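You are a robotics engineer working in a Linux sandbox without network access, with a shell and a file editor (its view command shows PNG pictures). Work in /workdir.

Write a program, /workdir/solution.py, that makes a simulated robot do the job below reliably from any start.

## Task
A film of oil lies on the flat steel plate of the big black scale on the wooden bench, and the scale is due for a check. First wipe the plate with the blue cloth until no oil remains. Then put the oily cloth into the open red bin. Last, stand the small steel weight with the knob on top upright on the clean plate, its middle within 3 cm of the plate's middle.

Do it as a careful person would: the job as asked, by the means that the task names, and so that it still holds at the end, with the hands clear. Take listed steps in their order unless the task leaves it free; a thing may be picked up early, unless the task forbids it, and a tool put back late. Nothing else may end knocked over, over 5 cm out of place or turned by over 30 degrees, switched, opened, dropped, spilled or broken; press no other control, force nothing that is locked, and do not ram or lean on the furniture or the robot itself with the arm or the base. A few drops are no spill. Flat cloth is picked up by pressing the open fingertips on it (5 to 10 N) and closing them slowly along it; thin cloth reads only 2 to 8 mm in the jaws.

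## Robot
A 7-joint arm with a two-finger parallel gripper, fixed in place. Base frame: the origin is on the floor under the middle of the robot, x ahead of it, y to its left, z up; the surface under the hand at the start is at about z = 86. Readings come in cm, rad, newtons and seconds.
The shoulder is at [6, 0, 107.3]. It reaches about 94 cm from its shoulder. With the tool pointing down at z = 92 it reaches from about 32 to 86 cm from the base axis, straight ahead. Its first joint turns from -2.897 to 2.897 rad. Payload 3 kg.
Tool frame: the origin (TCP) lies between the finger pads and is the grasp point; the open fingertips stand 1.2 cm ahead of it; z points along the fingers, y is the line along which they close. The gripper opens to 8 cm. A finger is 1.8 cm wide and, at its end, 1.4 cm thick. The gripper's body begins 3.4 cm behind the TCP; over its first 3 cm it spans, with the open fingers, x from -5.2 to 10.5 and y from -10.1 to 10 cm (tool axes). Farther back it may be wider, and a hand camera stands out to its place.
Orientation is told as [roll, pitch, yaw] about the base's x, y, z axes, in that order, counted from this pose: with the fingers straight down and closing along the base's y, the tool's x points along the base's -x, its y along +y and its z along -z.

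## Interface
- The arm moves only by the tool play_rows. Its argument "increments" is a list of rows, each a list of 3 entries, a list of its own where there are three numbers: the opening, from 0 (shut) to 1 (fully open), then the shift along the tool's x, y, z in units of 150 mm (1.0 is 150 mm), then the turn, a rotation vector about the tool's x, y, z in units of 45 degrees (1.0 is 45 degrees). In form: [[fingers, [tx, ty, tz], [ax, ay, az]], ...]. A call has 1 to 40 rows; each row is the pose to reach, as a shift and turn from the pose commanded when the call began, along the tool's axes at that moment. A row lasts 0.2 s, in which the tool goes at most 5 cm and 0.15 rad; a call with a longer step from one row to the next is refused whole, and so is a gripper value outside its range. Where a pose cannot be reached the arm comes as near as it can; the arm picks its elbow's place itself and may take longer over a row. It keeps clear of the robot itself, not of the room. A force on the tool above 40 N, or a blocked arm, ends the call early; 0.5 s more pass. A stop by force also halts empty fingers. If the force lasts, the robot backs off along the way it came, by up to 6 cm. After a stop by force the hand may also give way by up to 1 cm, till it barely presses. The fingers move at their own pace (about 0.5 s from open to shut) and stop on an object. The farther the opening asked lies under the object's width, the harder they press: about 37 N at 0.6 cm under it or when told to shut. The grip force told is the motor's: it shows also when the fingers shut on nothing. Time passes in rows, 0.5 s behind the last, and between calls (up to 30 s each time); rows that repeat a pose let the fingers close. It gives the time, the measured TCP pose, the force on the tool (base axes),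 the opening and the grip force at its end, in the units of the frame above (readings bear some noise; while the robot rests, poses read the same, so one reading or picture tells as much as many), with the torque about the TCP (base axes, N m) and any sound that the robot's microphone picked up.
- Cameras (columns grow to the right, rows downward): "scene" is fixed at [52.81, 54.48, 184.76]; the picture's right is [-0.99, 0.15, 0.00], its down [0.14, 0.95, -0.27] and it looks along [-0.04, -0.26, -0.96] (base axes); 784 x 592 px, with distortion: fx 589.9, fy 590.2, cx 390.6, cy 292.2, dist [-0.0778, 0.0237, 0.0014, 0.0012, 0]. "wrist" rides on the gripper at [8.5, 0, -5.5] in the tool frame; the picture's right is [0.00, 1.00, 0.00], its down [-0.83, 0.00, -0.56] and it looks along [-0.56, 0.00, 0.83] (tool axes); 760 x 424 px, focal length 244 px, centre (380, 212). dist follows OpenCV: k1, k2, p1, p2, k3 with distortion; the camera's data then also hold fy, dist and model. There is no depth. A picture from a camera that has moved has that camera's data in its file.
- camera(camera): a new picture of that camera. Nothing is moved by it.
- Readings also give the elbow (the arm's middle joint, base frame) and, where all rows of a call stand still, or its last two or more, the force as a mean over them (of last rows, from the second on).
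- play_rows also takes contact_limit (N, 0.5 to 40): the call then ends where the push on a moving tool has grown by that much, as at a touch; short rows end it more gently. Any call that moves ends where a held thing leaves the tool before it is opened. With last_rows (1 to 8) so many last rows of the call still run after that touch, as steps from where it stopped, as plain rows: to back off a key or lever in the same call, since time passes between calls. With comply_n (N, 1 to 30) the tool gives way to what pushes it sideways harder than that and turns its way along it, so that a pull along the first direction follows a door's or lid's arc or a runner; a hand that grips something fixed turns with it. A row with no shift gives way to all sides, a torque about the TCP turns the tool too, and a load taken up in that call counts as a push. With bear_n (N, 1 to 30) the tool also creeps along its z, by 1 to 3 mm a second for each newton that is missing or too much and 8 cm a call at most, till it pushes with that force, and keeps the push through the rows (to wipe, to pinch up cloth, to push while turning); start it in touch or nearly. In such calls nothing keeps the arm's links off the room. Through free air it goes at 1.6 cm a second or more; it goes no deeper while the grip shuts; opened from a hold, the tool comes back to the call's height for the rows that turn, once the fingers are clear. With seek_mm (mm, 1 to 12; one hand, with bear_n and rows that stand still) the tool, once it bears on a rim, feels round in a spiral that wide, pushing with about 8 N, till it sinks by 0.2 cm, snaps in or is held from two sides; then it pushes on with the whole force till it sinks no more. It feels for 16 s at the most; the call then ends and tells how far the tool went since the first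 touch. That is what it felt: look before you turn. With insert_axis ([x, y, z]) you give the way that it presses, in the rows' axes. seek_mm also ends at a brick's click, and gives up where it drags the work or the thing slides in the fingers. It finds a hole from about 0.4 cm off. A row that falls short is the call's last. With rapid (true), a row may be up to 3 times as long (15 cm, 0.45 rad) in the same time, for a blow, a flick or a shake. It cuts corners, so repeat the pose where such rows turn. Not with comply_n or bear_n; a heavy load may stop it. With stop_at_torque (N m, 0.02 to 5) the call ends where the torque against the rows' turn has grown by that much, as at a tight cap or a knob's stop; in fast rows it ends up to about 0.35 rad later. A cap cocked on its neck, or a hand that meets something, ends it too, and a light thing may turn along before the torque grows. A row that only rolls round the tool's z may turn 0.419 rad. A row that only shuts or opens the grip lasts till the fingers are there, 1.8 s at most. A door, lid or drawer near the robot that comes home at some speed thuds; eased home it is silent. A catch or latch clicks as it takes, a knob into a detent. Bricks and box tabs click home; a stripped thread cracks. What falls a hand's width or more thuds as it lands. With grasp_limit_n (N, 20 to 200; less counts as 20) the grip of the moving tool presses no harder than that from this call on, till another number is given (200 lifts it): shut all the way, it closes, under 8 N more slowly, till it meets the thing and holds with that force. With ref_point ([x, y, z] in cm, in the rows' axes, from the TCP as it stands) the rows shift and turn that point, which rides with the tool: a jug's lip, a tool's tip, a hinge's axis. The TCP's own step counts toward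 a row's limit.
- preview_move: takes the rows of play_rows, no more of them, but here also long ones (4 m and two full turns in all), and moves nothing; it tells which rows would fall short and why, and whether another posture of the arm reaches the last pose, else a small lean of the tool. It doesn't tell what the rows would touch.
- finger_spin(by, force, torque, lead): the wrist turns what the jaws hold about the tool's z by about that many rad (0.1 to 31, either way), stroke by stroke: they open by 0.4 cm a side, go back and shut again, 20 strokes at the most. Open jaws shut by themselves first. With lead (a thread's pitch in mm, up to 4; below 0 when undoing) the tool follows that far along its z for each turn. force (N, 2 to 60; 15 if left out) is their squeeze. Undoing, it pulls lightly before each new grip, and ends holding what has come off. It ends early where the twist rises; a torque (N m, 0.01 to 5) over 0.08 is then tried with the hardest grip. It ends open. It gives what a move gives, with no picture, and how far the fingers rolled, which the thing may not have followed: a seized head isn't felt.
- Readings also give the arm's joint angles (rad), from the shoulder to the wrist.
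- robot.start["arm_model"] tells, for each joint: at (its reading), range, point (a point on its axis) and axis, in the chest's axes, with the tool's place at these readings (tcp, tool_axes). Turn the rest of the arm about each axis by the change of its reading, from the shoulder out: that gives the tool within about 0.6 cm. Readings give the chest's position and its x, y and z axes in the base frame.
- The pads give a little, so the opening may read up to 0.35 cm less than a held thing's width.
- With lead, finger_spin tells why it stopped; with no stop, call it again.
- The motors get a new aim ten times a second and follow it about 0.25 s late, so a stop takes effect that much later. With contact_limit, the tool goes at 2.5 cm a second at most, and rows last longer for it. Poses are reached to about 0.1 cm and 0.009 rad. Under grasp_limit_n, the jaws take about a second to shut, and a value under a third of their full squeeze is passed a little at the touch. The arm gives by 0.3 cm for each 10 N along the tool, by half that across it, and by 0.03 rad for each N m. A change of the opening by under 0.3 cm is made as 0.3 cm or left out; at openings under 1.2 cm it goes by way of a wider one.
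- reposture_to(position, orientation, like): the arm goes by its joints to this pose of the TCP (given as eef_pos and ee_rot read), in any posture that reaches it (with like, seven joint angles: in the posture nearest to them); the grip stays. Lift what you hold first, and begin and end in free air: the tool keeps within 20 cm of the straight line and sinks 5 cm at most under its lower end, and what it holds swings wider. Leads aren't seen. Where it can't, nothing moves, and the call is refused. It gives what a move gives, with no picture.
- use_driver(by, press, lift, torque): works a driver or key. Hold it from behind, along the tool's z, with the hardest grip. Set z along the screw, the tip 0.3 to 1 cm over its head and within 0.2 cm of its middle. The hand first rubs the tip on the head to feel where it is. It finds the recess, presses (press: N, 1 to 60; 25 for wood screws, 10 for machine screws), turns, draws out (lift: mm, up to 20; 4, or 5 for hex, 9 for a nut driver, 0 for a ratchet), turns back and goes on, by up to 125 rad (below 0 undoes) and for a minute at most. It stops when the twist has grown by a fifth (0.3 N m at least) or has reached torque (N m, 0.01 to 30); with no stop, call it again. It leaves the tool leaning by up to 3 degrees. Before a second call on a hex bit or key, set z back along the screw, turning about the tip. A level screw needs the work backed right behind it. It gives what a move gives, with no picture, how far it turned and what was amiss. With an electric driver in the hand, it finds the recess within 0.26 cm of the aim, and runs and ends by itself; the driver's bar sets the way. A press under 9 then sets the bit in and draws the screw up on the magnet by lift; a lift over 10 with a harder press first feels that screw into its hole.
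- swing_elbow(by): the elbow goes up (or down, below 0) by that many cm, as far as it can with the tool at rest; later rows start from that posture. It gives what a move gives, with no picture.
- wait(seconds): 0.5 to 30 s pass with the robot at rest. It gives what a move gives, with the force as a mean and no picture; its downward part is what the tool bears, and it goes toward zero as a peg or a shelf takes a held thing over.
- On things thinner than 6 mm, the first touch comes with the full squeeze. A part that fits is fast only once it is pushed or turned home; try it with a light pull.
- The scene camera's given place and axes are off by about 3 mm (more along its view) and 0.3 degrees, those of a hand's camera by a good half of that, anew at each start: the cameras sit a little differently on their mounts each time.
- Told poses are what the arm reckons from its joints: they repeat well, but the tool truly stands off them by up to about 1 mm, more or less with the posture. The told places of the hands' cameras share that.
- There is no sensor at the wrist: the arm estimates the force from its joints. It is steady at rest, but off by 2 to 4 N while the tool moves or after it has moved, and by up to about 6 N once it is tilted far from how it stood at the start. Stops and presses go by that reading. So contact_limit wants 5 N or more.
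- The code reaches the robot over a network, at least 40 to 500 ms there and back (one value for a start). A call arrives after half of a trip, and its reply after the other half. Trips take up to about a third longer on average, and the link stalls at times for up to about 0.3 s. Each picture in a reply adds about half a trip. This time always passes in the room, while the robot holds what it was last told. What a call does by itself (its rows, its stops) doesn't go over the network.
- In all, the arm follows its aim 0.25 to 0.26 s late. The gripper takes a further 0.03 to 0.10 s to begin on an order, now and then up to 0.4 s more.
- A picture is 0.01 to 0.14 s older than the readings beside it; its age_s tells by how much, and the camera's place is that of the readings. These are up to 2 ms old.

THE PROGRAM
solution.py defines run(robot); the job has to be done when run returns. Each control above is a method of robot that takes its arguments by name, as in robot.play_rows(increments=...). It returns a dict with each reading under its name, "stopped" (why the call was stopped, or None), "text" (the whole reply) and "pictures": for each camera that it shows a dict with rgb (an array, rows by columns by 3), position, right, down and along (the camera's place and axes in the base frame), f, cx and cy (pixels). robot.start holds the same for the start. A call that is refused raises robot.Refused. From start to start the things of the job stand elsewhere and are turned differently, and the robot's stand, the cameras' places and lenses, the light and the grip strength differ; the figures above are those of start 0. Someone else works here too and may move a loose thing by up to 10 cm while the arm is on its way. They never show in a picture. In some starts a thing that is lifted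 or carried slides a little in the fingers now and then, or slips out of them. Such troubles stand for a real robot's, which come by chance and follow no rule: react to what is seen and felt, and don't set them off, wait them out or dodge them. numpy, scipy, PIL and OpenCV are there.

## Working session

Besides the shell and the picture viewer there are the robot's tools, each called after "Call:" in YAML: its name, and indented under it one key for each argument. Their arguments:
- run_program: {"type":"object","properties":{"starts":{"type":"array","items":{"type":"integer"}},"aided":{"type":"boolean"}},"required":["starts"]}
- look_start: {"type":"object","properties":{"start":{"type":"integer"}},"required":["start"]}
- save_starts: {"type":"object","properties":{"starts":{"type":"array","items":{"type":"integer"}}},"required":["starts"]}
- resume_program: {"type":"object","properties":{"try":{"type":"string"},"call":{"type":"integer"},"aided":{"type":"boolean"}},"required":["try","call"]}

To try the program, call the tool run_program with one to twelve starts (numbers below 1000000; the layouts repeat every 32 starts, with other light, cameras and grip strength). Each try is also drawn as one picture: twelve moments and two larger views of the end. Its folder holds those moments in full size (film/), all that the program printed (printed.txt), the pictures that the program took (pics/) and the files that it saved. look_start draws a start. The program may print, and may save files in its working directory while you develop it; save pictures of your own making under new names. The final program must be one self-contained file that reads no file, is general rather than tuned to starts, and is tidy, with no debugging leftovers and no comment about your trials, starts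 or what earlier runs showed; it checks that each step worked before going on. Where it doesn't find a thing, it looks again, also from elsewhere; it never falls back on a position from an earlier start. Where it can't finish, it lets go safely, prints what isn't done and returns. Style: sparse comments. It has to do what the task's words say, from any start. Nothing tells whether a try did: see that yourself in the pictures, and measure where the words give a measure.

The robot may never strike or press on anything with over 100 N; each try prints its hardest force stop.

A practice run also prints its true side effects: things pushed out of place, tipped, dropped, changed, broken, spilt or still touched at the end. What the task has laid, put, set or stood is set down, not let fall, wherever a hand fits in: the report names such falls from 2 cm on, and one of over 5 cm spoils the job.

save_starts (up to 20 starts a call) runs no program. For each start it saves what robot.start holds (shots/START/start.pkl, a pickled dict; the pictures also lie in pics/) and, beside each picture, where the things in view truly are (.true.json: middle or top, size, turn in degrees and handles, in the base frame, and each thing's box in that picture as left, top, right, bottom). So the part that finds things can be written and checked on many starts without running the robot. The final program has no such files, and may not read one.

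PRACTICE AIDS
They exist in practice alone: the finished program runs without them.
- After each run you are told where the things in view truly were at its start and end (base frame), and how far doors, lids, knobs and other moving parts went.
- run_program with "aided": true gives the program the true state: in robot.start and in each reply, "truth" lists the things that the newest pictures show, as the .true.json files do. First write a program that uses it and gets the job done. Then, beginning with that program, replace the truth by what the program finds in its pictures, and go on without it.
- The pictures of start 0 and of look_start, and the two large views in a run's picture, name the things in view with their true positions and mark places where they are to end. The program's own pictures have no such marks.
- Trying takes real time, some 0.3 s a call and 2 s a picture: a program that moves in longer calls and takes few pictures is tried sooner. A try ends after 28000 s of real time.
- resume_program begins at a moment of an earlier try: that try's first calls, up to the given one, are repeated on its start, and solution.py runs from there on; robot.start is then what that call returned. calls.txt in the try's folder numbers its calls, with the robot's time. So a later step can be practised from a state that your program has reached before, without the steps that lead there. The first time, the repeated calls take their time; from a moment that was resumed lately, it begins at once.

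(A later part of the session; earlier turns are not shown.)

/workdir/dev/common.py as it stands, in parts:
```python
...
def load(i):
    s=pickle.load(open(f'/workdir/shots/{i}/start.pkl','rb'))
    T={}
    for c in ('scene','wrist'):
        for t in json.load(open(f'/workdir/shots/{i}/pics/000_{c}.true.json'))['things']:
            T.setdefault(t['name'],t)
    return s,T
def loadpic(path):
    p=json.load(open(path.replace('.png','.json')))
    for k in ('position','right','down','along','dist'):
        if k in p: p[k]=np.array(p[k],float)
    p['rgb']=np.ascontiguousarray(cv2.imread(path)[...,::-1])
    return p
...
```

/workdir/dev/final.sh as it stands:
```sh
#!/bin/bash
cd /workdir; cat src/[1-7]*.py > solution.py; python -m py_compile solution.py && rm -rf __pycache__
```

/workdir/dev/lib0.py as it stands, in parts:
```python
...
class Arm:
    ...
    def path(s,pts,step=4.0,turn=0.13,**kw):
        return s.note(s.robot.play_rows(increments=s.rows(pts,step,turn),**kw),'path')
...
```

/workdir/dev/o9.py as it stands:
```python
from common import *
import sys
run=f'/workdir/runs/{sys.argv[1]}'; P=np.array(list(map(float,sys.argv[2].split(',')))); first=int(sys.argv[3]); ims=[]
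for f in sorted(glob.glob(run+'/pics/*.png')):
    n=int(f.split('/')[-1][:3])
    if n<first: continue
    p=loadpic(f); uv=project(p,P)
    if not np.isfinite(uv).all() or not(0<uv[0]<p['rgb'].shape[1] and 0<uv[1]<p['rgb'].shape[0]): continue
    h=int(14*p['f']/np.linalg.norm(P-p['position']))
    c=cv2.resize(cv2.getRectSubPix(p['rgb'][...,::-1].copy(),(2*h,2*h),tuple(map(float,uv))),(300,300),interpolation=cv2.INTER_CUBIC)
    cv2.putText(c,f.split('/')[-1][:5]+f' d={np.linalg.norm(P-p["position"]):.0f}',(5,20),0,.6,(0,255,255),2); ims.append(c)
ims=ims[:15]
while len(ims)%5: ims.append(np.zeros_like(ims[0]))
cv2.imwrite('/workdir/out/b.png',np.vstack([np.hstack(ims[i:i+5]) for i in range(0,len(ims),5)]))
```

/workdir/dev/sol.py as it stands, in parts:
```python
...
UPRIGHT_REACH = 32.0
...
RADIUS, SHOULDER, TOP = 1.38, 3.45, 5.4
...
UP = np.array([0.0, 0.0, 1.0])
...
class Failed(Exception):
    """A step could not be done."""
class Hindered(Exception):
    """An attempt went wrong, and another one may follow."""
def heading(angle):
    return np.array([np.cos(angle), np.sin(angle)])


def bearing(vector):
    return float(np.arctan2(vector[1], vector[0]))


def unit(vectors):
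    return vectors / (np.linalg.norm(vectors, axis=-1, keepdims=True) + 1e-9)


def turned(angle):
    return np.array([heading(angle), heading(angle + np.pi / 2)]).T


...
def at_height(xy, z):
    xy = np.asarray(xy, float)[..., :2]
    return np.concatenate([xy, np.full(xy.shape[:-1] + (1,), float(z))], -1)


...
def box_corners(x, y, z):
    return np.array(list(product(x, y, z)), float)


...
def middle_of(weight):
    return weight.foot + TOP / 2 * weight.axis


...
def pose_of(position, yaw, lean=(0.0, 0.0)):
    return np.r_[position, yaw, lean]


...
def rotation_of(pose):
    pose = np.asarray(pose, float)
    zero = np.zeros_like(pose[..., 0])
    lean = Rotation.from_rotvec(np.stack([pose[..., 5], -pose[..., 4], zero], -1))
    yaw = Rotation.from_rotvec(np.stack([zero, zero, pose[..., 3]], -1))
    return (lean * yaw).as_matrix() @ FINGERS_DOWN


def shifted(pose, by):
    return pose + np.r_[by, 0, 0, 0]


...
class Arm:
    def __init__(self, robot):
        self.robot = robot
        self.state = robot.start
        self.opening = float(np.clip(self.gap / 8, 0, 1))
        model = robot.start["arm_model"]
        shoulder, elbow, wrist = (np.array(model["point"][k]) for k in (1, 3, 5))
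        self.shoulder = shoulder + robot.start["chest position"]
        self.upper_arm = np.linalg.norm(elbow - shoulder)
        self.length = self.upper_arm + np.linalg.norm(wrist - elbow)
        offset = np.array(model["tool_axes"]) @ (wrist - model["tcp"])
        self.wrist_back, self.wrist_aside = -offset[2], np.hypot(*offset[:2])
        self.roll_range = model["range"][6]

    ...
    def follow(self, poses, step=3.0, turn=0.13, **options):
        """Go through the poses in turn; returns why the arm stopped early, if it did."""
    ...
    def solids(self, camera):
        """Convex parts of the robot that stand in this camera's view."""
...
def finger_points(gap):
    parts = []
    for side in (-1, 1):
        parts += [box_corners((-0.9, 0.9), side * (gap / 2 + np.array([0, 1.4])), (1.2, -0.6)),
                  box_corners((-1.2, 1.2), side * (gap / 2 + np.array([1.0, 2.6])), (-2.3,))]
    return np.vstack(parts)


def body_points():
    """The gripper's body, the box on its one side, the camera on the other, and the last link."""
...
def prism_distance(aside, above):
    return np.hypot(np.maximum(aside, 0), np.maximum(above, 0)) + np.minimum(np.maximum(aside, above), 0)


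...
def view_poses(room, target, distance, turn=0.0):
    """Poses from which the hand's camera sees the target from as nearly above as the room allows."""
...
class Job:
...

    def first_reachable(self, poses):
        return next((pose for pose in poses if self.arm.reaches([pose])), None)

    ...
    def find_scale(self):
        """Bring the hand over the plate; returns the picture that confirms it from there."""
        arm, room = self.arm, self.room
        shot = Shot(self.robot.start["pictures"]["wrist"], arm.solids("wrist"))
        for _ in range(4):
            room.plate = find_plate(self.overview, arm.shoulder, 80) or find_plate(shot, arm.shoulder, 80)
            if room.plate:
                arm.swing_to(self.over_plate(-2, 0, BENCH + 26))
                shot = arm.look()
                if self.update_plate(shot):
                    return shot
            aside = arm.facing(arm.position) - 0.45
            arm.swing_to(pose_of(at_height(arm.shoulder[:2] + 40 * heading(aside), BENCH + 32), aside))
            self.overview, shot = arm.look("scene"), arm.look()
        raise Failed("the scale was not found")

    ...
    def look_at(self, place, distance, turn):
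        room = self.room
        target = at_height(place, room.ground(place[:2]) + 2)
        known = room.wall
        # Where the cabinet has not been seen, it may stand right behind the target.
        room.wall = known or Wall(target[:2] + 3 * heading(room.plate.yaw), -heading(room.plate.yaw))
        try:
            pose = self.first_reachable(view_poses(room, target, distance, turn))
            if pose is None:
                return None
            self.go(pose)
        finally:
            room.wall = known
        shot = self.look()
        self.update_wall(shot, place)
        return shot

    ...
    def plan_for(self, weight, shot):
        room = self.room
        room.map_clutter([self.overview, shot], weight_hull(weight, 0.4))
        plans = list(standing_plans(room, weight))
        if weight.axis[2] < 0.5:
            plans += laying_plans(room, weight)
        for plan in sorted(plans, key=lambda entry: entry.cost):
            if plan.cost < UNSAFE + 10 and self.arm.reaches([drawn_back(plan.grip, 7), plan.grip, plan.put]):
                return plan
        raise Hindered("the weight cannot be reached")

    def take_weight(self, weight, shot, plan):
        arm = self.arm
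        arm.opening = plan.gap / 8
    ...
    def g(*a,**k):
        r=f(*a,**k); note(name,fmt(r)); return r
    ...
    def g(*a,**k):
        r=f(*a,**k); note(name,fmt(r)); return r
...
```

```bash
cd /workdir; printf 'def run(robot):\n    print(robot.start["eef_pos"], robot.start["time_s"])\n' > solution.py; sed -n 38,58p runs/037_start418/calls.txt | tr '\n' ';'; echo; grep -v '^#' runs/037_start418/trace.txt | awk '$2<20 || ($2>120 && $2<165)' | cut -c1-150
```

```text
38 119.6 s play_rows;39 122.0 s play_rows;40 122.1 s camera;41 125.7 s play_rows;42 125.9 s camera;43 130.0 s play_rows;44 130.2 s camera;45 130.5 s preview_move;46 136.1 s play_rows;47 138.4 s play_rows;48 142.0 s play_rows;49 153.1 s play_rows;50 156.7 s play_rows;51 160.8 s play_rows;52 161.0 s camera;53 161.3 s camera;54 161.6 s preview_move;55 164.4 s play_rows;56 164.6 s camera;57 167.6 s preview_move;58 169.1 s play_rows;
1 3.0 [48.72, 16.25, 112.01, 0.0, -0.0, 0.0] F [1.0, 0.9, -0.7] gap 7.99 0.0 q [0.246, -0.309, 0.106, 2.274, 0.038, 1.176, 0.332] swing 
3 14.0 [57.19, 46.01, 111.03, 0.73, 0.0, -0.01] F [0.9, -0.9, -2.3] gap 7.99 0.0 q [0.496, 0.45, 0.312, 1.365, -0.143, 1.349, 0.08]  
5 16.5 [58.57, 45.86, 97.38, 1.24, -0.0, 0.0] F [0.3, 1.4, -1.7] gap 7.99 0.0 q [0.429, 0.579, 0.36, 1.534, -0.218, 1.068, -0.401]  
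7 18.4 [58.62, 45.98, 90.46, 1.24, -0.0, 0.0] F [0.3, -0.7, -0.6] gap 7.99 0.0 q [0.443, 0.668, 0.335, 1.574, -0.253, 0.942, -0.38]  
37 122.0 [49.78, 35.06, 109.94, 0.0, -0.0, -0.0] F [-0.3, -1.3, -0.9] gap 0.22 37.3 q [0.272, 0.023, 0.407, 1.967, -0.009, 1.157, 0.681]  
39 125.7 [49.67, -3.06, 109.96, 0.0, 0.0, 0.0] F [0.3, 0.5, -0.8] gap 0.22 37.2 q [-0.019, -0.358, -0.047, 2.375, -0.016, 1.117, -0.058]  
41 130.0 [45.78, 37.89, 110.97, 0.4, -0.0, -0.0] F [1.6, 0.7, -1.5] gap 0.22 36.9 q [0.333, -0.023, 0.424, 1.993, 0.01, 1.171, 0.356]  
43 136.1 [38.25, 50.08, 107.02, 1.99, -0.14, 0.36] F [-0.1, -1.6, 0.1] gap 0.22 36.8 q [0.469, 0.058, 0.466, 2.077, 0.408, 0.841, -1.309]  
44 138.4 [38.34, 50.1, 97.47, 1.99, -0.14, 0.36] F [-0.8, 0.3, -0.1] gap 0.22 36.6 q [0.485, 0.206, 0.473, 2.162, 0.403, 0.627, -1.36]  
45 142.0 [38.31, 50.05, 90.55, 1.99, -0.14, 0.36] F [-1.1, -1.5, 0.7] gap 0.22 37.3 q [0.499, 0.346, 0.469, 2.187, 0.389, 0.469, -1.396] {'contact_lim
46 153.1 [38.31, 50.05, 90.54, 1.99, -0.14, 0.36] F [-1.2, -1.5, 0.7] gap 2.81 0.1 q [0.499, 0.346, 0.469, 2.187, 0.389, 0.469, -1.396]  
47 156.7 [45.76, 37.9, 106.97, 1.99, -0.14, 0.36] F [0.1, -0.6, -0.5] gap 2.81 0.1 q [0.302, -0.044, 0.36, 2.166, 0.478, 0.958, -1.588]  
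48 160.8 [46.77, 36.81, 111.03, 0.38, 0.0, 0.0] F [1.4, 1.4, -1.6] gap 7.96 0.1 q [0.295, -0.026, 0.436, 1.995, 0.01, 1.168, 0.349]  
51 164.4 [75.4, 41.15, 103.45, 0.26, 0.38, 0.1] F [-0.7, 0.7, -2.1] gap 7.96 0.0 q [0.367, 0.698, 0.264, 1.276, -0.374, 0.831, 0.476]  
```

Call:
resume_program:
  try: "037_start418"
  call: 44

```text
start 418: the program ran to its end; ended at 130 s after 0 calls; force stops 0; side effects: bench cloth is still touched; picture: runs/038_start418/film.png
truly, at the start (base frame, cm): microfiber cloth middle [58.2, 45.8, 86.1], its own corners [[48.4, 56.1, 86.2], [47.9, 36.6, 86.1], [67.1, 35.9, 86.1], [68.1, 55.5, 86.1]], 100% lying open; reject bin middle [37.6, 50.7, 88.7], turned 124.0 degrees; check weight middle [78.1, 41.3, 88.7], turned 136.0 degrees; postal scale pan top top [51.6, 16.0, 91.2], turned -90.0 degrees; magnifier lamp head middle [19.0, 55.4, 120.7], turned to 0.1 degrees (shut -45.0, open 45.0); postal scale power switch middle [36.1, 25.4, 89.2], turned to -9.0 degrees (shut -9.0, open 9.0); color fan deck purple leaf middle [50.2, 62.3, 89.1], turned to 42.0 degrees (shut -80.0, open 80.0); color fan deck pink leaf middle [49.3, 63.2, 88.8], turned to 30.0 degrees (shut -80.0, open 80.0)
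truly, at the end (base frame, cm): microfiber cloth middle [45.7, 37.8, 106.5], its own corners [[49.4, 38.8, 99.8], [40.8, 34.7, 100.7], [44.1, 37.2, 102.2], [48.8, 40.7, 101.5]], 17% lying open; reject bin middle [37.6, 50.7, 88.7], turned 124.0 degrees; check weight middle [78.1, 41.3, 88.7], turned 136.0 degrees; postal scale pan top top [51.6, 16.0, 91.2], turned -90.0 degrees; postal scale pan middle [51.6, 16.0, 90.9], slid to -0.0 (shut -0.1, open 0.9); postal scale middle [48.1, 15.6, 87.7], turned -90.0 degrees; color fan deck purple leaf middle [50.2, 62.3, 89.1], turned to 42.0 degrees (shut -80.0, open 80.0); magnifier lamp head middle [19.3, 55.4, 120.6], turned to 0.6 degrees (shut -45.0, open 45.0); color fan deck pink leaf middle [49.3, 63.2, 88.8], turned to 30.0 degrees (shut -80.0, open 80.0); color fan deck red leaf middle [48.6, 64.2, 88.4], turned to 18.0 degrees (shut -80.0, open 80.0); color fan deck orange leaf middle [48.1, 65.4, 88.1], turned to 6.0 degrees (shut -80.0, open 80.0); color fan deck yellow leaf middle [47.9, 66.6, 87.7], turned to -6.0 degrees (shut -80.0, open 80.0); color fan deck middle [48.0, 66.0, 87.8], turned -80.0 degrees; color fan deck green leaf middle [48.0, 67.9, 87.3], turned to -18.0 degrees (shut -80.0, open 80.0); postal scale tare button middle [36.3, 6.8, 89.1], slid to -0.0 (shut 0.0, open 0.2); color fan deck teal leaf middle [48.3, 69.1, 87.0], turned to -30.0 degrees (shut -80.0, open 80.0)
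truly, parts that move: magnifier lamp head turns from -45 (shut) to 45 (open) degrees: 0.1 at the start, 0.1 to 0.6 on the way, 0.6 at the end; postal scale power switch turns from -9 (shut) to 9 (open) degrees: -9 at the start, -9 to -9 on the way, -9 at the end; color fan deck purple leaf turns from -80 (shut) to 80 (open) degrees: 42 at the start, 42 to 42 on the way, 42 at the end; color fan deck pink leaf turns from -80 (shut) to 80 (open) degrees: 30 at the start, 30 to 30 on the way, 30 at the end; postal scale pan slides from -1 (shut) to 9 (open) mm: 0 at the start, 0 to 0.7 on the way, -0 at the end; postal scale tare button slides from 0 (shut) to 2 (open) mm: -0 at the start, -0 to -0 on the way, -0 at the end; insert press ram slides from -2 (shut) to 72 (open) mm: -0 at the start, -0 to -0 on the way, -0 at the end; insert press power switch turns from -9 (shut) to 9 (open) degrees: -9 at the start, -9 to -9 on the way, -9 at the end
[45.77, 37.91, 110.99] 130.2
```

```bash
cd /workdir; cat > solution.py <<'E'
def run(robot):
    r = robot.camera(camera="scene")
    t = r["truth"]; t = t["things"] if isinstance(t, dict) else t
    print([x for x in t if "lamp" in x["name"]])
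E
```

```text
(no output)
```

Call:
resume_program:
  try: "037_start418"
  call: 1
  aided: true

```text
start 418: the program ran to its end; ended at 3 s after 1 calls; force stops 0; side effects: none; picture: runs/039_start418/film.png
truly, at the start (base frame, cm): microfiber cloth middle [58.2, 45.8, 86.1], its own corners [[48.4, 56.1, 86.2], [47.9, 36.6, 86.1], [67.1, 35.9, 86.1], [68.1, 55.5, 86.1]], 100% lying open; reject bin middle [37.6, 50.7, 88.7], turned 124.0 degrees; check weight middle [78.1, 41.3, 88.7], turned 136.0 degrees; postal scale pan top top [51.6, 16.0, 91.2], turned -90.0 degrees; magnifier lamp head middle [19.0, 55.4, 120.7], turned to 0.1 degrees (shut -45.0, open 45.0); postal scale power switch middle [36.1, 25.4, 89.2], turned to -9.0 degrees (shut -9.0, open 9.0); color fan deck purple leaf middle [50.2, 62.3, 89.1], turned to 42.0 degrees (shut -80.0, open 80.0); color fan deck pink leaf middle [49.3, 63.2, 88.8], turned to 30.0 degrees (shut -80.0, open 80.0)
truly, at the end (base frame, cm): microfiber cloth middle [58.2, 45.8, 86.1], its own corners [[48.4, 56.1, 86.2], [47.9, 36.6, 86.1], [67.1, 35.9, 86.1], [68.1, 55.5, 86.1]], 100% lying open; reject bin middle [37.6, 50.7, 88.7], turned 124.0 degrees; check weight middle [78.1, 41.3, 88.7], turned 136.0 degrees; postal scale pan top top [51.6, 16.0, 91.2], turned -90.0 degrees; postal scale pan middle [51.6, 16.0, 90.9], slid to 0.0 (shut -0.1, open 0.9); postal scale middle [48.1, 15.5, 87.7], turned -90.0 degrees; postal scale power switch middle [36.1, 25.4, 89.2], turned to -9.0 degrees (shut -9.0, open 9.0); postal scale tare button middle [36.3, 6.8, 89.1], slid to -0.0 (shut 0.0, open 0.2); insert press ram middle [85.0, -3.0, 113.6], slid to -0.0 (shut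 -0.2, open 7.2); sensor housing middle [60.0, -15.0, 87.2], turned -107.0 degrees; insert press power switch middle [85.6, 8.5, 90.8], turned to -9.0 degrees (shut -9.0, open 9.0)
truly, parts that move: magnifier lamp head turns from -45 (shut) to 45 (open) degrees: 0.1 at the start, 0.1 to 0.1 on the way, 0.1 at the end; postal scale power switch turns from -9 (shut) to 9 (open) degrees: -9 at the start, -9 to -9 on the way, -9 at the end; color fan deck purple leaf turns from -80 (shut) to 80 (open) degrees: 42 at the start, 42 to 42 on the way, 42 at the end; color fan deck pink leaf turns from -80 (shut) to 80 (open) degrees: 30 at the start, 30 to 30 on the way, 30 at the end; postal scale pan slides from -1 (shut) to 9 (open) mm: 0 at the start, 0 to 0 on the way, 0 at the end; postal scale tare button slides from 0 (shut) to 2 (open) mm: -0 at the start, -0 to -0 on the way, -0 at the end; insert press ram slides from -2 (shut) to 72 (open) mm: -0 at the start, -0 to -0 on the way, -0 at the end; insert press power switch turns from -9 (shut) to 9 (open) degrees: -9 at the start, -9 to -9 on the way, -9 at the end
[]
```

```bash
cd /workdir; cat src/[1-7]*.py > solution.py; cat >> solution.py <<'E'

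def run(robot):
    arm = Arm(robot)
    arm.follow([pose_of([45.8, 37.9, 111], 0.4)])
    t = robot.camera(camera="wrist")["truth"]; t = t["things"] if isinstance(t, dict) else t
    print([(x["name"], x["centre"], x.get("now")) for x in t if "lamp" in x["name"]])
E
```

```text
(no output)
```

Call:
resume_program:
  try: "037_start418"
  call: 1
  aided: true

```text
start 418: the program ran to its end; ended at 6 s after 2 calls; force stops 0; side effects: none; picture: runs/040_start418/film.png
truly, at the start (base frame, cm): microfiber cloth middle [58.2, 45.8, 86.1], its own corners [[48.4, 56.1, 86.2], [47.9, 36.6, 86.1], [67.1, 35.9, 86.1], [68.1, 55.5, 86.1]], 100% lying open; reject bin middle [37.6, 50.7, 88.7], turned 124.0 degrees; check weight middle [78.1, 41.3, 88.7], turned 136.0 degrees; postal scale pan top top [51.6, 16.0, 91.2], turned -90.0 degrees; magnifier lamp head middle [19.0, 55.4, 120.7], turned to 0.1 degrees (shut -45.0, open 45.0); postal scale power switch middle [36.1, 25.4, 89.2], turned to -9.0 degrees (shut -9.0, open 9.0); color fan deck purple leaf middle [50.2, 62.3, 89.1], turned to 42.0 degrees (shut -80.0, open 80.0); color fan deck pink leaf middle [49.3, 63.2, 88.8], turned to 30.0 degrees (shut -80.0, open 80.0)
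truly, at the end (base frame, cm): microfiber cloth middle [58.2, 45.8, 86.1], its own corners [[48.4, 56.1, 86.2], [47.9, 36.6, 86.1], [67.1, 35.9, 86.1], [68.1, 55.5, 86.1]], 100% lying open; reject bin middle [37.6, 50.7, 88.7], turned 124.0 degrees; check weight middle [78.1, 41.3, 88.7], turned 136.0 degrees; postal scale pan top top [51.6, 16.0, 91.2], turned -90.0 degrees; postal scale pan middle [51.6, 16.0, 90.9], slid to 0.0 (shut -0.1, open 0.9); postal scale middle [48.1, 15.5, 87.7], turned -90.0 degrees; color fan deck purple leaf middle [50.2, 62.3, 89.1], turned to 42.0 degrees (shut -80.0, open 80.0); magnifier lamp head middle [19.3, 55.4, 120.6], turned to 0.6 degrees (shut -45.0, open 45.0); color fan deck pink leaf middle [49.3, 63.2, 88.8], turned to 30.0 degrees (shut -80.0, open 80.0); color fan deck red leaf middle [48.6, 64.2, 88.4], turned to 18.0 degrees (shut -80.0, open 80.0); color fan deck orange leaf middle [48.1, 65.4, 88.1], turned to 6.0 degrees (shut -80.0, open 80.0); color fan deck yellow leaf middle [47.9, 66.6, 87.7], turned to -6.0 degrees (shut -80.0, open 80.0); color fan deck middle [48.0, 66.0, 87.8], turned -80.0 degrees; color fan deck green leaf middle [48.0, 67.9, 87.3], turned to -18.0 degrees (shut -80.0, open 80.0); postal scale tare button middle [36.3, 6.8, 89.1], slid to -0.0 (shut 0.0, open 0.2); color fan deck teal leaf middle [48.3, 69.1, 87.0], turned to -30.0 degrees (shut -80.0, open 80.0)
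truly, parts that move: magnifier lamp head turns from -45 (shut) to 45 (open) degrees: 0.1 at the start, 0.1 to 0.6 on the way, 0.6 at the end; postal scale power switch turns from -9 (shut) to 9 (open) degrees: -9 at the start, -9 to -9 on the way, -9 at the end; color fan deck purple leaf turns from -80 (shut) to 80 (open) degrees: 42 at the start, 42 to 42 on the way, 42 at the end; color fan deck pink leaf turns from -80 (shut) to 80 (open) degrees: 30 at the start, 30 to 30 on the way, 30 at the end; postal scale pan slides from -1 (shut) to 9 (open) mm: 0 at the start, 0 to 0 on the way, 0 at the end; postal scale tare button slides from 0 (shut) to 2 (open) mm: -0 at the start, -0 to -0 on the way, -0 at the end; insert press ram slides from -2 (shut) to 72 (open) mm: -0 at the start, -0 to -0 on the way, -0 at the end; insert press power switch turns from -9 (shut) to 9 (open) degrees: -9 at the start, -9 to -9 on the way, -9 at the end
[('magnifier lamp head', [19.3, 55.4, 120.6], 0.6)]
```

```bash
cd /workdir; bash dev/final.sh; cd dev; cat > st2.py <<'E'
import pickle,numpy as np
from sol import *
S=pickle.load(open('starts.pkl','rb')); SH=np.array([6.,0]); PTS=np.vstack([body_points(),finger_points(8.0)])
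def lamp(P,o,a):
    q=np.concatenate([(P[...,:2]-o)@turned(a),P[...,2:]],-1)-[-32.6,39.4,120.7]
    ring=np.hypot(np.maximum(np.hypot(q[...,0],q[...,1])-7.3,0),np.maximum(abs(q[...,2])-1.2,0))
    arm=np.linalg.norm(q-np.stack([0*q[...,0],np.clip(q[...,1],7,42),0*q[...,0]],-1),axis=-1)-2
    return np.minimum(ring,arm)
def polar(p,q,n=40):
    f=lambda p:np.r_[np.linalg.norm(p[:2]-SH),bearing(p[:2]-SH),p[2],p[3]]
    L=np.linspace(f(p),f(q),n); return np.c_[SH+L[:,:1]*heading(L[:,1]).T,L[:,2:],np.zeros((n,2))]
def clear(path,o,a): return lamp(np.einsum('nij,pj->npi',rotation_of(path),PTS)+path[:,None,:3],o,a).min(1)
for name,R0,dz,via in (('now',99,0,0),('33,8',33,8,0),('33,12',33,12,0),('33,8,via',33,8,1),('36,8,via',36,8,1),('33,4,via',33,4,1),('34,10',34,10,0)):
    res=[]
    for n,(P,R,o,a) in S.items():
        p=pose_of(P,0); g=pose_of(at_height(o-2*heading(a),112),a); r=np.linalg.norm(P[:2]-SH)
        m=pose_of(at_height(SH+min(r,R0)*unit(P[:2]-SH),P[2]+dz),0)
        if via: v=pose_of(at_height(SH+min(r,R0)*unit(g[:2]-SH),m[2]),a); rest=np.vstack([polar(m,v),polar(v,g)])
        else: rest=polar(m,g)
        c1=clear(np.linspace(p,m,30),o,a); c2=clear(rest,o,a); res.append((n,c1[0],c1.min(),c2.min()))
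    res=np.array(res); w=res[np.argsort(res[:,2:].min(1))[:5]]
    print(name,'loss in draw',(res[:,1]-res[:,2])[res[:,2]<8].max().round(1),'swing min',res[:,3].min().round(1),np.round(w,1).tolist())
b=[(round(np.degrees(bearing(P[:2]-SH))),round(np.linalg.norm(P[:2]-SH)),n) for n,(P,R,o,a) in S.items()]; print(sorted(b)[-6:],sorted(b)[:4])
from common import *
p=loadpic('/workdir/runs/035_start418/pics/000_scene.png')
for u,v in ((703,298),):
    d=p['along']+(u-p['cx'])/p['f']*1.03*p['right']+(v-p['cy'])/p['f']*p['down']; print(p['position']+d*(74-p['position'][2])/d[2],p['position'])
E
python st2.py
```

```text
now loss in draw 0.0 swing min 0.0 [[26.0, 2.5, 2.5, 0.0], [1016.0, 1.3, 1.3, 0.0], [1008.0, 0.0, 0.0, 0.0], [426.0, 1.2, 1.2, 0.0], [418.0, 0.5, 0.5, 0.0]]
33,8 loss in draw 0.6 swing min 4.2 [[1008.0, 0.0, 0.0, 8.4], [1042.0, 0.6, 0.0, 12.3], [1051.0, 0.0, 0.0, 12.9], [335.0, 0.3, 0.0, 13.3], [42.0, 0.1, 0.1, 10.1]]
33,12 loss in draw 0.6 swing min 5.3 [[1008.0, 0.0, 0.0, 10.7], [1042.0, 0.6, 0.0, 13.7], [1051.0, 0.0, 0.0, 14.5], [335.0, 0.3, 0.1, 15.0], [42.0, 0.1, 0.1, 12.0]]
33,8,via loss in draw 0.6 swing min 5.7 [[1008.0, 0.0, 0.0, 9.6], [1042.0, 0.6, 0.0, 12.5], [1051.0, 0.0, 0.0, 16.2], [335.0, 0.3, 0.0, 13.9], [42.0, 0.1, 0.1, 10.4]]
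36,8,via loss in draw 0.6 swing min 4.2 [[1008.0, 0.0, 0.0, 8.0], [1042.0, 0.6, 0.0, 10.0], [1051.0, 0.0, 0.0, 14.5], [335.0, 0.3, 0.0, 11.7], [42.0, 0.1, 0.1, 8.5]]
33,4,via loss in draw 0.6 swing min 3.3 [[1008.0, 0.0, 0.0, 7.0], [1051.0, 0.0, 0.0, 13.4], [335.0, 0.3, 0.0, 12.2], [42.0, 0.1, 0.1, 8.7], [1042.0, 0.6, 0.3, 11.7]]
34,10 loss in draw 0.6 swing min 4.1 [[1008.0, 0.0, 0.0, 9.1], [1042.0, 0.6, 0.0, 12.3], [1051.0, 0.0, 0.0, 13.3], [335.0, 0.3, 0.1, 13.6], [42.0, 0.1, 0.1, 10.5]]
[(86, 48, 21), (87, 42, 47), (88, 33, 368), (88, 40, 37), (91, 45, 1060), (92, 38, 333)] [(-93, 40, 57), (-90, 38, 1081), (-89, 50, 1049), (-85, 44, 377)]
[-17.49283036  16.59481317  74.        ] [ 46.27  38.87 188.01]
```

```bash
cd /workdir/dev; cat > st3.py <<'E'
import pickle,numpy as np
from sol import *
S=pickle.load(open('starts.pkl','rb')); SH=np.array([6.,0])
def box(x,y,z): return box_corners(*[np.linspace(a,b,max(2,int(abs(b-a)/.8)+1)) for a,b in (x,y,z)])
parts=dict(fing=np.vstack([box((-.9,.9),(4*s,5.6*s),(1.2,-3.4)) for s in (1,-1)]),body=np.vstack([box((-1.9,1.9),(-10.2,10.2),(-3.4,-7.5)),box((-3,3),(-10.2,10.2),(-7.5,-12))]),
 cam=np.vstack([box((7.5,10.5),(-1.8,1.8),(-5,-7.5)),box((3,8),(-1.8,1.8),(-7.3,-8.3))]),bx=box((-5.3,-3),(-1.8,1.8),(-4.4,-8.2)),flange=box((-3.7,3.7),(-9,0),(-11,-15)),
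 link=np.array([np.r_[4.6*heading(a),z] for a in np.arange(16)*np.pi/8 for z in np.arange(-11,-30,-1)]))
def lamp(P,o,a):
    q=np.concatenate([(P[...,:2]-o)@turned(a),P[...,2:]],-1)-[-32.6,39.4,120.7]
    return prism_distance(np.hypot(q[...,0],q[...,1])-7.0,abs(q[...,2])-1.1)
def clear(path,o,a,pts): return lamp(np.einsum('nij,pj->npi',rotation_of(path),pts)+path[:,None,:3],o,a).min(1)
ALL=np.vstack(list(parts.values()))
for n,(P,R,o,a) in S.items():
    p=pose_of(P,0); c={k:clear(p[None],o,a,v)[0] for k,v in parts.items()}; k=min(c,key=c.get)
    if c[k]>3.5: continue
    inw=at_height(unit(SH-P[:2]),0); r=np.linalg.norm(P[:2]-SH); back=max(r-33,0); out=[]
    for way in ([8*UP,8*UP+back*inw],[8*UP+back*inw],[back*inw,8*UP+back*inw],[2*UP+back*inw,8*UP+back*inw],[4*inw+4*UP,8*UP+back*inw]):
        cs=[p]+[shifted(p,w) for w in way]; path=np.vstack([np.linspace(x,y,30) for x,y in zip(cs[:-1],cs[1:])])
        out.append(round(float(clear(path,o,a,ALL).min()),1))
    print(n,np.round((P[:2]-o)@turned(a)-[-32.6,39.4],1),round(P[2],1),'yaw',round(-a,2),k,round(c[k],1),'up,diag,in,flat,45:',out)
E
python st3.py
```

```text
1040 [ -1.3 -16.4] 121.0 yaw -0.0 body 2.6 up,diag,in,flat,45: [2.6, 2.6, 2.6, 2.6, 2.6]
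54 [  1.8 -14.5] 120.9 yaw -0.0 fing 2.0 up,diag,in,flat,45: [2.0, 2.0, 2.0, 2.0, 2.0]
1050 [  2.3 -15.9] 115.2 yaw 0.79 body 0.9 up,diag,in,flat,45: [0.9, 0.9, 0.9, 0.9, 0.9]
8 [ 11.  -15.2] 117.7 yaw -0.0 body 3.3 up,diag,in,flat,45: [3.3, 3.3, 3.3, 3.3, 3.3]
42 [  7.7 -14.8] 116.6 yaw -0.0 body 0.4 up,diag,in,flat,45: [0.4, 0.4, 0.4, 0.4, 0.4]
26 [ -3.7 -14.7] 118.0 yaw 0.79 bx 2.8 up,diag,in,flat,45: [2.8, 2.8, 2.8, 2.8, 2.8]
21 [ -4.7 -17.8] 118.6 yaw -0.0 body 1.1 up,diag,in,flat,45: [1.1, 1.1, 1.1, 1.1, 1.1]
1016 [ -6.4 -13.6] 119.8 yaw -0.0 body 1.4 up,diag,in,flat,45: [1.4, 1.4, 1.4, 1.4, 1.4]
2 [  7.7 -14.8] 115.2 yaw -0.0 body 0.4 up,diag,in,flat,45: [0.4, 0.4, 0.4, 0.4, 0.4]
1008 [  1.7 -17.5] 117.9 yaw -0.0 body 0.3 up,diag,in,flat,45: [0.3, 0.3, 0.3, 0.3, 0.3]
13 [14.1 -9.6] 112.8 yaw -0.0 cam 1.6 up,diag,in,flat,45: [1.6, 1.6, 1.6, 1.6, 1.6]
1031 [  2.  -13.5] 121.7 yaw -0.0 fing 1.0 up,diag,in,flat,45: [1.0, 1.0, 1.0, 1.0, 1.0]
1090 [ -1.9 -18.1] 118.9 yaw -0.0 body 1.0 up,diag,in,flat,45: [1.0, 1.0, 1.0, 1.0, 1.0]
1080 [ -6.4 -13.6] 119.2 yaw -0.0 body 0.8 up,diag,in,flat,45: [0.8, 0.8, 0.8, 0.8, 0.8]
20 [ 10.8 -10.2] 118.9 yaw -0.0 body 2.0 up,diag,in,flat,45: [2.0, 1.9, 1.5, 1.6, 2.0]
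1051 [ 1.1 -7.7] 123.0 yaw -0.0 fing -0.0 up,diag,in,flat,45: [-0.0, -0.0, -0.0, -0.0, -0.0]
47 [ -5.7 -18.3] 114.7 yaw -0.0 body 1.6 up,diag,in,flat,45: [1.6, 1.6, 1.6, 1.6, 1.6]
1042 [  9.1 -10.7] 115.0 yaw -0.0 body 0.2 up,diag,in,flat,45: [0.2, -0.1, -0.1, -0.1, -0.1]
1066 [  1.4 -19.8] 118.0 yaw -0.0 body 2.6 up,diag,in,flat,45: [2.6, 2.6, 2.6, 2.6, 2.6]
82 [ 10.8 -10.2] 116.1 yaw -0.0 cam 1.4 up,diag,in,flat,45: [1.4, 1.3, 1.3, 1.3, 1.3]
1098 [ -8.5 -10.1] 121.6 yaw -0.0 fing 1.9 up,diag,in,flat,45: [1.9, 1.9, 1.9, 1.9, 1.9]
418 [ 5.7 -6.2] 123.6 yaw -0.0 fing 0.6 up,diag,in,flat,45: [0.6, 0.6, 0.6, 0.6, 0.6]
426 [ -9.6 -15.5] 114.1 yaw -0.0 body 1.5 up,diag,in,flat,45: [1.5, 1.5, 1.5, 1.5, 1.5]
335 [ 9.5 -9.6] 117.9 yaw -0.0 body 0.6 up,diag,in,flat,45: [0.6, 0.2, -0.0, -0.0, 0.4]
255 [  4.9 -18.2] 118.1 yaw -0.0 body 1.6 up,diag,in,flat,45: [1.6, 1.6, 1.6, 1.6, 1.6]
236 [  7.4 -11.3] 120.3 yaw -0.0 fing 1.7 up,diag,in,flat,45: [1.7, 1.7, 1.7, 1.7, 1.7]
227 [  9.  -17.7] 118.8 yaw -0.0 body 3.4 up,diag,in,flat,45: [3.4, 3.4, 3.4, 3.4, 3.4]
371 [ -1.6 -14.2] 120.2 yaw -0.0 fing 1.6 up,diag,in,flat,45: [1.6, 1.6, 1.6, 1.6, 1.6]
```

```bash
cd /workdir; python - <<'E'
p='src/70_job.py'; s=open(p).read()
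s=s.replace('''    def first_reachable(self, poses):
''','''    def draw_in(self):
        """Leave whatever stands beside the hand: straight up, then toward the shoulder."""
        arm = self.arm
        high = shifted(arm.pose, 10 * UP)
        inward = at_height(arm.shoulder - arm.position, 0)
        arm.follow([high, shifted(high, max(np.linalg.norm(inward) - UPRIGHT_REACH, 0) * unit(inward))], step=2.0)

    def first_reachable(self, poses):
''')
s=s.replace('''arm.solids("wrist"))
        for _ in range(4):
''','''arm.solids("wrist"))
        self.draw_in()
        for _ in range(4):
''')
s=s.replace('''            pose = self.first_reachable(view_poses(room, target, distance, turn))
''','''            pose = self.first_reachable(
                pose for factor in (1.0, 1.3, 1.7) for pose in view_poses(room, target, factor * distance, turn))
''')
s=s.replace('''                return plan
        raise Hindered("the weight cannot be reached")
''','''                return plan
        if np.linalg.norm(middle_of(weight) - self.arm.shoulder) > self.arm.reach + RADIUS:
            raise Failed("the weight is beyond the arm's reach")
        raise Hindered("no grip on the weight was found")
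''')
open(p,'w').write(s)
p='src/40_arm.py'; s=open(p).read()
s=s.replace('''        self.roll_range =''','''        self.reach = self.length + np.linalg.norm(offset)
        self.roll_range =''')
open(p,'w').write(s)
p='src/20_see.py'; s=open(p).read(); open(p,'w').write(s.rstrip('\n')+'\n')
p='src/30_weight.py'; s=open(p).read(); open(p,'w').write('\n\n'+s.lstrip('\n'))
E
bash dev/final.sh; bash dev/build.sh; diff dev/final_v3.py solution.py; cp dev/sol.py solution.py
```

```text
307d306
< 
552a552
>         self.reach = self.length + np.linalg.norm(offset)
1020a1021,1027
>     def draw_in(self):
>         """Leave whatever stands beside the hand: straight up, then toward the shoulder."""
>         arm = self.arm
>         high = shifted(arm.pose, 10 * UP)
>         inward = at_height(arm.shoulder - arm.position, 0)
>         arm.follow([high, shifted(high, max(np.linalg.norm(inward) - UPRIGHT_REACH, 0) * unit(inward))], step=2.0)
> 
1040a1048
>         self.draw_in()
1108c1116,1117
<             pose = self.first_reachable(view_poses(room, target, distance, turn))
---
>             pose = self.first_reachable(
>                 pose for factor in (1.0, 1.3, 1.7) for pose in view_poses(room, target, factor * distance, turn))
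1314c1323,1325
<         raise Hindered("the weight cannot be reached")
---
>         if np.linalg.norm(middle_of(weight) - self.arm.shoulder) > self.arm.reach + RADIUS:
>             raise Failed("the weight is beyond the arm's reach")
>         raise Hindered("no grip on the weight was found")
```

Call:
run_program:
  starts: [418,426,420]

```text
start 418: the program ran to its end; ended at 238 s after 97 calls; force stops 0; side effects: none; picture: runs/041_start418/film.png
truly, at the start (base frame, cm): microfiber cloth middle [58.2, 45.8, 86.1], its own corners [[48.4, 56.1, 86.2], [47.9, 36.6, 86.1], [67.1, 35.9, 86.1], [68.1, 55.5, 86.1]], 100% lying open; reject bin middle [37.6, 50.7, 88.7], turned 124.0 degrees; check weight middle [78.1, 41.3, 88.7], turned 136.0 degrees; postal scale pan top top [51.6, 16.0, 91.2], turned -90.0 degrees; magnifier lamp head middle [19.0, 55.4, 120.7], turned to 0.1 degrees (shut -45.0, open 45.0); postal scale power switch middle [36.1, 25.4, 89.2], turned to -9.0 degrees (shut -9.0, open 9.0); color fan deck purple leaf middle [50.2, 62.3, 89.1], turned to 42.0 degrees (shut -80.0, open 80.0); color fan deck pink leaf middle [49.3, 63.2, 88.8], turned to 30.0 degrees (shut -80.0, open 80.0)
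truly, at the end (base frame, cm): microfiber cloth middle [37.4, 50.5, 88.2], its own corners [[36.4, 53.1, 87.0], [37.7, 43.6, 86.6], [37.9, 46.7, 86.4], [34.0, 53.8, 86.4]], 24% lying open; reject bin middle [37.6, 50.7, 88.7], turned 124.0 degrees; check weight middle [51.9, 16.2, 93.9], turned -63.0 degrees; postal scale pan top top [51.6, 16.0, 91.2], turned -90.0 degrees; postal scale pan middle [51.6, 16.0, 90.9], slid to 0.01 (shut -0.1, open 0.9); postal scale middle [48.1, 15.5, 87.7], turned -90.0 degrees; postal scale power switch middle [36.1, 25.4, 89.2], turned to -9.0 degrees (shut -9.0, open 9.0); insert press power switch middle [85.6, 8.5, 90.8], turned to -9.0 degrees (shut -9.0, open 9.0); insert press ram middle [85.0, -3.0, 113.6], slid to -0.0 (shut -0.2, open 7.2); sensor housing middle [60.0, -15.0, 87.2], turned -107.0 degrees; insert press sliding jig middle [82.7, -3.0, 88.2], slid to 0.0 (shut 0.0, open 10.0); star knob middle [91.5, 31.5, 101.8], turned -6.0 degrees; hardware cabinet springs drawer middle [95.2, 21.0, 108.8], slid to 0.0 (shut 0.0, open 12.5); hardware cabinet clips drawer middle [95.2, 21.0, 102.0], slid to 0.0 (shut 0.0, open 12.5); nut middle [91.0, 31.5, 94.1], turned -90.0 degrees; washer middle [94.5, 21.0, 93.9], turned -90.0 degrees
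truly, parts that move: magnifier lamp head turns from -45 (shut) to 45 (open) degrees: 0.1 at the start, 0.1 to 0.1 on the way, 0.1 at the end; postal scale power switch turns from -9 (shut) to 9 (open) degrees: -9 at the start, -9 to -9 on the way, -9 at the end; color fan deck purple leaf turns from -80 (shut) to 80 (open) degrees: 42 at the start, 42 to 42 on the way, 42 at the end; color fan deck pink leaf turns from -80 (shut) to 80 (open) degrees: 30 at the start, 30 to 30 on the way, 30 at the end; postal scale pan slides from -1 (shut) to 9 (open) mm: 0 at the start, 0 to 0.7 on the way, 0.1 at the end; postal scale tare button slides from 0 (shut) to 2 (open) mm: -0 at the start, -0 to -0 on the way, -0 at the end; insert press ram slides from -2 (shut) to 72 (open) mm: -0 at the start, -0 to -0 on the way, -0 at the end; insert press power switch turns from -9 (shut) to 9 (open) degrees: -9 at the start, -9 to -9 on the way, -9 at the end
Trying again: the weight slipped out
The plate is wiped, the cloth is in the bin and the weight stands on the plate.

start 426: the program ran to its end; ended at 185 s after 74 calls; force stops 0; side effects: none; picture: runs/041_start426/film.png
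truly, at the start (base frame, cm): microfiber cloth middle [58.2, 45.8, 86.1], its own corners [[48.4, 56.1, 86.2], [47.9, 36.6, 86.1], [67.1, 35.9, 86.1], [68.1, 55.5, 86.1]], 100% lying open; reject bin middle [39.0, 45.6, 88.7], turned -102.0 degrees; check weight middle [75.0, 43.9, 88.7], turned 9.0 degrees; postal scale pan top top [51.6, 16.0, 91.2], turned -90.0 degrees; magnifier lamp head middle [19.0, 55.4, 120.7], turned to 0.1 degrees (shut -45.0, open 45.0); safety goggles middle [4.0, 53.0, 89.7], turned 0.0 degrees; insulating tape middle [-5.0, 40.0, 86.9], turned -90.0 degrees; flux bottle middle [3.0, 70.0, 91.5], turned 0.0 degrees; postal scale power switch middle [36.1, 25.4, 89.2], turned to -9.0 degrees (shut -9.0, open 9.0); bench power supply test fan middle [-10.0, 68.3, 93.6], turned to -0.0 degrees (shut 0.0, open 360.0); magnifier lamp arm middle [19.0, 78.9, 118.7], turned to 0.0 degrees (shut -50.0, open 50.0)
truly, at the end (base frame, cm): microfiber cloth middle [38.7, 45.3, 88.2], its own corners [[36.9, 47.4, 86.4], [36.3, 41.5, 86.4], [39.0, 44.9, 86.9], [42.2, 50.0, 86.4]], 23% lying open; reject bin middle [39.0, 45.6, 88.7], turned -102.0 degrees; check weight middle [51.5, 16.3, 93.9], turned 4.0 degrees; postal scale pan top top [51.6, 16.0, 91.2], turned -90.0 degrees; postal scale pan middle [51.6, 16.0, 90.9], slid to 0.01 (shut -0.1, open 0.9); postal scale middle [48.1, 15.5, 87.7], turned -90.0 degrees; postal scale power switch middle [36.1, 25.4, 89.2], turned to -9.0 degrees (shut -9.0, open 9.0); postal scale tare button middle [36.3, 6.8, 89.1], slid to -0.0 (shut 0.0, open 0.2); insert press power switch middle [85.6, 8.5, 90.8], turned to -9.0 degrees (shut -9.0, open 9.0); insert press ram middle [85.0, -3.0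, 113.6], slid to -0.0 (shut -0.2, open 7.2); sensor housing middle [60.0, -15.0, 87.2], turned -107.0 degrees; insert press sliding jig middle [82.7, -3.0, 88.2], slid to 0.0 (shut 0.0, open 10.0); hardware cabinet springs drawer middle [95.2, 21.0, 108.8], slid to 0.0 (shut 0.0, open 12.5); hardware cabinet clips drawer middle [95.2, 21.0, 102.0], slid to 0.0 (shut 0.0, open 12.5); nut middle [91.0, 31.5, 94.1], turned -90.0 degrees; washer middle [94.5, 21.0, 93.9], turned -90.0 degrees
truly, parts that move: magnifier lamp head turns from -45 (shut) to 45 (open) degrees: 0.1 at the start, 0.1 to 0.1 on the way, 0.1 at the end; postal scale power switch turns from -9 (shut) to 9 (open) degrees: -9 at the start, -9 to -9 on the way, -9 at the end; bench power supply test fan turns from 0 (shut) to 360 (open) degrees: -0 at the start, -0 to -0 on the way, -0 at the end; magnifier lamp arm turns from -50 (shut) to 50 (open) degrees: 0 at the start, 0 to 0 on the way, 0 at the end; postal scale pan slides from -1 (shut) to 9 (open) mm: 0 at the start, 0 to 0.6 on the way, 0.1 at the end; postal scale tare button slides from 0 (shut) to 2 (open) mm: -0 at the start, -0 to -0 on the way, -0 at the end; insert press ram slides from -2 (shut) to 72 (open) mm: -0 at the start, -0 to -0 on the way, -0 at the end; insert press power switch turns from -9 (shut) to 9 (open) degrees: -9 at the start, -9 to -9 on the way, -9 at the end
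The plate is wiped, the cloth is in the bin and the weight stands on the plate.

start 420: the program ran to its end; ended at 194 s after 67 calls; force stops 0; side effects: none; picture: runs/041_start420/film.png
truly, at the start (base frame, cm): microfiber cloth middle [58.2, 55.8, 86.1], its own corners [[48.4, 66.1, 86.2], [47.9, 46.6, 86.1], [67.1, 45.9, 86.1], [68.1, 65.5, 86.1]], 100% lying open; reject bin middle [37.7, 51.8, 88.7], turned -57.0 degrees; check weight middle [76.8, 55.8, 88.7], turned -148.0 degrees; postal scale pan top top [51.6, 26.0, 91.2], turned -90.0 degrees; postal scale tare button middle [36.3, 16.8, 89.1], slid to -0.0 (shut 0.0, open 0.2); postal scale pan middle [51.6, 26.0, 90.9], slid to 0.0 (shut -0.1, open 0.9); postal scale middle [48.1, 25.5, 87.7], turned -90.0 degrees; postal scale power switch middle [36.1, 35.4, 89.2], turned to -9.0 degrees (shut -9.0, open 9.0); sensor housing middle [60.0, -5.0, 87.2], turned -107.0 degrees
truly, at the end (base frame, cm): microfiber cloth middle [37.4, 51.5, 87.9], its own corners [[38.0, 50.9, 86.4], [38.4, 46.0, 86.4], [33.9, 51.5, 86.4], [36.4, 55.5, 86.4]], 24% lying open; reject bin middle [37.7, 51.8, 88.7], turned -57.0 degrees; check weight middle [81.0, 59.6, 88.7], turned -150.0 degrees; postal scale pan top top [51.6, 26.0, 91.2], turned -90.0 degrees; threaded insert middle [92.0, 54.5, 107.8], turned -90.0 degrees; test cube middle [92.0, 54.9, 101.5], turned -90.0 degrees; test cube middle [92.0, 52.0, 101.5], turned -90.0 degrees; ball bearing middle [92.0, 60.0, 107.7], turned -90.0 degrees; test cube middle [92.0, 49.1, 101.5], turned -90.0 degrees; ball bearing middle [92.0, 62.5, 107.7], turned -90.0 degrees; disc magnet middle [92.0, 44.0, 107.6], turned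 -90.0 degrees; pulley middle [91.5, 62.5, 101.4], turned 148.0 degrees; ball bearing middle [92.0, 65.0, 107.7], turned -90.0 degrees; hardware cabinet inserts drawer middle [95.2, 52.0, 108.8], slid to 0.0 (shut 0.0, open 12.5); disc magnet middle [92.0, 41.5, 107.6], turned -90.0 degrees; hardware cabinet cubes drawer middle [95.2, 52.0, 102.0], slid to 0.0 (shut 0.0, open 12.5)
truly, parts that move: postal scale tare button slides from 0 (shut) to 2 (open) mm: -0 at the start, -0 to -0 on the way, -0 at the end; postal scale pan slides from -1 (shut) to 9 (open) mm: 0 at the start, 0 to 0.5 on the way, -0 at the end; postal scale power switch turns from -9 (shut) to 9 (open) degrees: -9 at the start, -9 to -9 on the way, -9 at the end; insert press ram slides from -2 (shut) to 72 (open) mm: -0 at the start, -0 to -0 on the way, -0 at the end; insert press power switch turns from -9 (shut) to 9 (open) degrees: -9 at the start, -9 to -9 on the way, -9 at the end; color fan deck purple leaf turns from -80 (shut) to 80 (open) degrees: 42 at the start, 42 to 42 on the way, 42 at the end; color fan deck pink leaf turns from -80 (shut) to 80 (open) degrees: 30 at the start, 30 to 30 on the way, 30 at the end; color fan deck red leaf turns from -80 (shut) to 80 (open) degrees: 18 at the start, 18 to 18 on the way, 18 at the end
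Trying again: the weight is not where it was seen
Stopped: the weight is beyond the arm's reach. Not done: standing the weight on the plate.
```

```bash
cd /workdir; bash dev/final.sh; md5sum solution.py; tail -32 runs/041_start420/trace.txt | cut -c1-230; cd dev; python o9.py 041_start420 78.9,57.7,88.7 68
```

```text
97cccffc69c69eb873bce127f7ed03bc  solution.py
# find_bin ([37.48, 52.05], 2.15)
44 149.4 [37.6, 51.86, 107.04, 2.15, -0.07, 0.13] F [0.0, -0.3, 0.7] gap 0.23 22.5 q [0.613, 0.15, 0.396, 1.915, 0.086, 1.014, -1.19]  
45 151.7 [37.49, 51.81, 97.44, 2.15, -0.07, 0.13] F [0.3, 0.0, 1.4] gap 0.23 21.8 q [0.689, 0.26, 0.323, 2.028, 0.068, 0.792, -1.197]  
46 155.6 [37.6, 51.83, 90.01, 2.14, -0.07, 0.13] F [-0.6, 0.4, 1.1] gap 0.23 22.5 q [0.698, 0.391, 0.311, 2.059, 0.033, 0.639, -1.183] {'contact_limit': 10} 
47 166.8 [37.62, 51.85, 90.03, 2.14, -0.07, 0.13] F [-1.2, 0.3, 1.7] gap 2.83 0.1 q [0.698, 0.391, 0.311, 2.059, 0.031, 0.639, -1.183]  
48 170.7 [47.1, 39.71, 107.08, 2.15, -0.07, 0.13] F [-0.8, 0.9, 0.4] gap 2.83 0.0 q [0.485, 0.058, 0.248, 2.009, 0.148, 1.051, -1.491]  
49 174.5 [47.66, 39.28, 110.95, 0.49, 0.0, 0.0] F [0.6, -0.4, 0.7] gap 8.0 0.1 q [0.527, 0.047, 0.232, 1.913, -0.01, 1.178, 0.272]  
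# pic wrist 8
# find_plate ([51.49, 26.0], 0.0)
# find_bin ([37.46, 52.07], 2.15)
# cloth_at_bin [40.31, 0.0]
# pic scene 9
52 178.7 [71.89, 52.57, 100.9, 0.67, 0.31, 0.25] F [-0.7, -0.9, 1.9] gap 8.0 0.0 q [0.578, 0.86, 0.159, 1.061, -0.155, 0.833, 0.066]  
# pic wrist 10
# find_plate None
# find_wall ([87.66, 50.22], [-1.0, -0.0])
# find_weights ([([76.54, 55.75, 88.7], [0.0, 0.0, 1.0], 0.65)], [None, None])
# plan_for (0.79, [76.54, 55.75, 89.4, 0.61, 0.51, 0.36], [51.24, 26.25, 94.6, 1.31, 0.16, 0.61], np.float64(2.76))
54 183.8 [73.17, 53.42, 95.18, 0.61, 0.52, 0.36] F [-1.1, 1.1, 2.6] gap 5.59 0.0 q [0.618, 0.897, 0.072, 1.246, -0.216, 0.372, 0.213]  
# pic wrist 11
# track_weight (([77.44, 56.0, 88.7], [0.0, 0.0, 1.0], 0.04), [None, None])
56 186.1 [72.62, 52.63, 100.8, 0.67, 0.31, 0.25] F [0.1, 0.4, 1.6] gap 8.0 0.1 q [0.576, 0.892, 0.161, 1.009, -0.157, 0.85, 0.059]  
# pic wrist 12
# find_plate None
# find_wall ([87.61, 50.01], [-1.0, 0.0])
# find_weights ([([80.79, 59.6, 88.7], [0.0, 0.0, 1.0], 0.65)], [None, None])
58 189.2 [73.2, 53.63, 105.28, 0.67, 0.31, 0.25] F [0.2, 0.2, 0.9] gap 8.0 0.1 q [0.602, 0.963, 0.159, 0.768, -0.152, 1.019, 0.049]  
# pic wrist 13
# find_plate None
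# find_wall ([87.59, 50.58], [-1.0, -0.0])
# find_weights ([([80.79, 59.55, 88.7], [0.0, 0.0, 1.0], 0.6)], [None, None])
60 193.5 [73.24, 53.59, 107.03, 0.67, 0.32, 0.25] F [-0.8, 0.4, 1.7] gap 8.0 0.1 q [0.607, 0.979, 0.159, 0.693, -0.15, 1.075, 0.044]  
```

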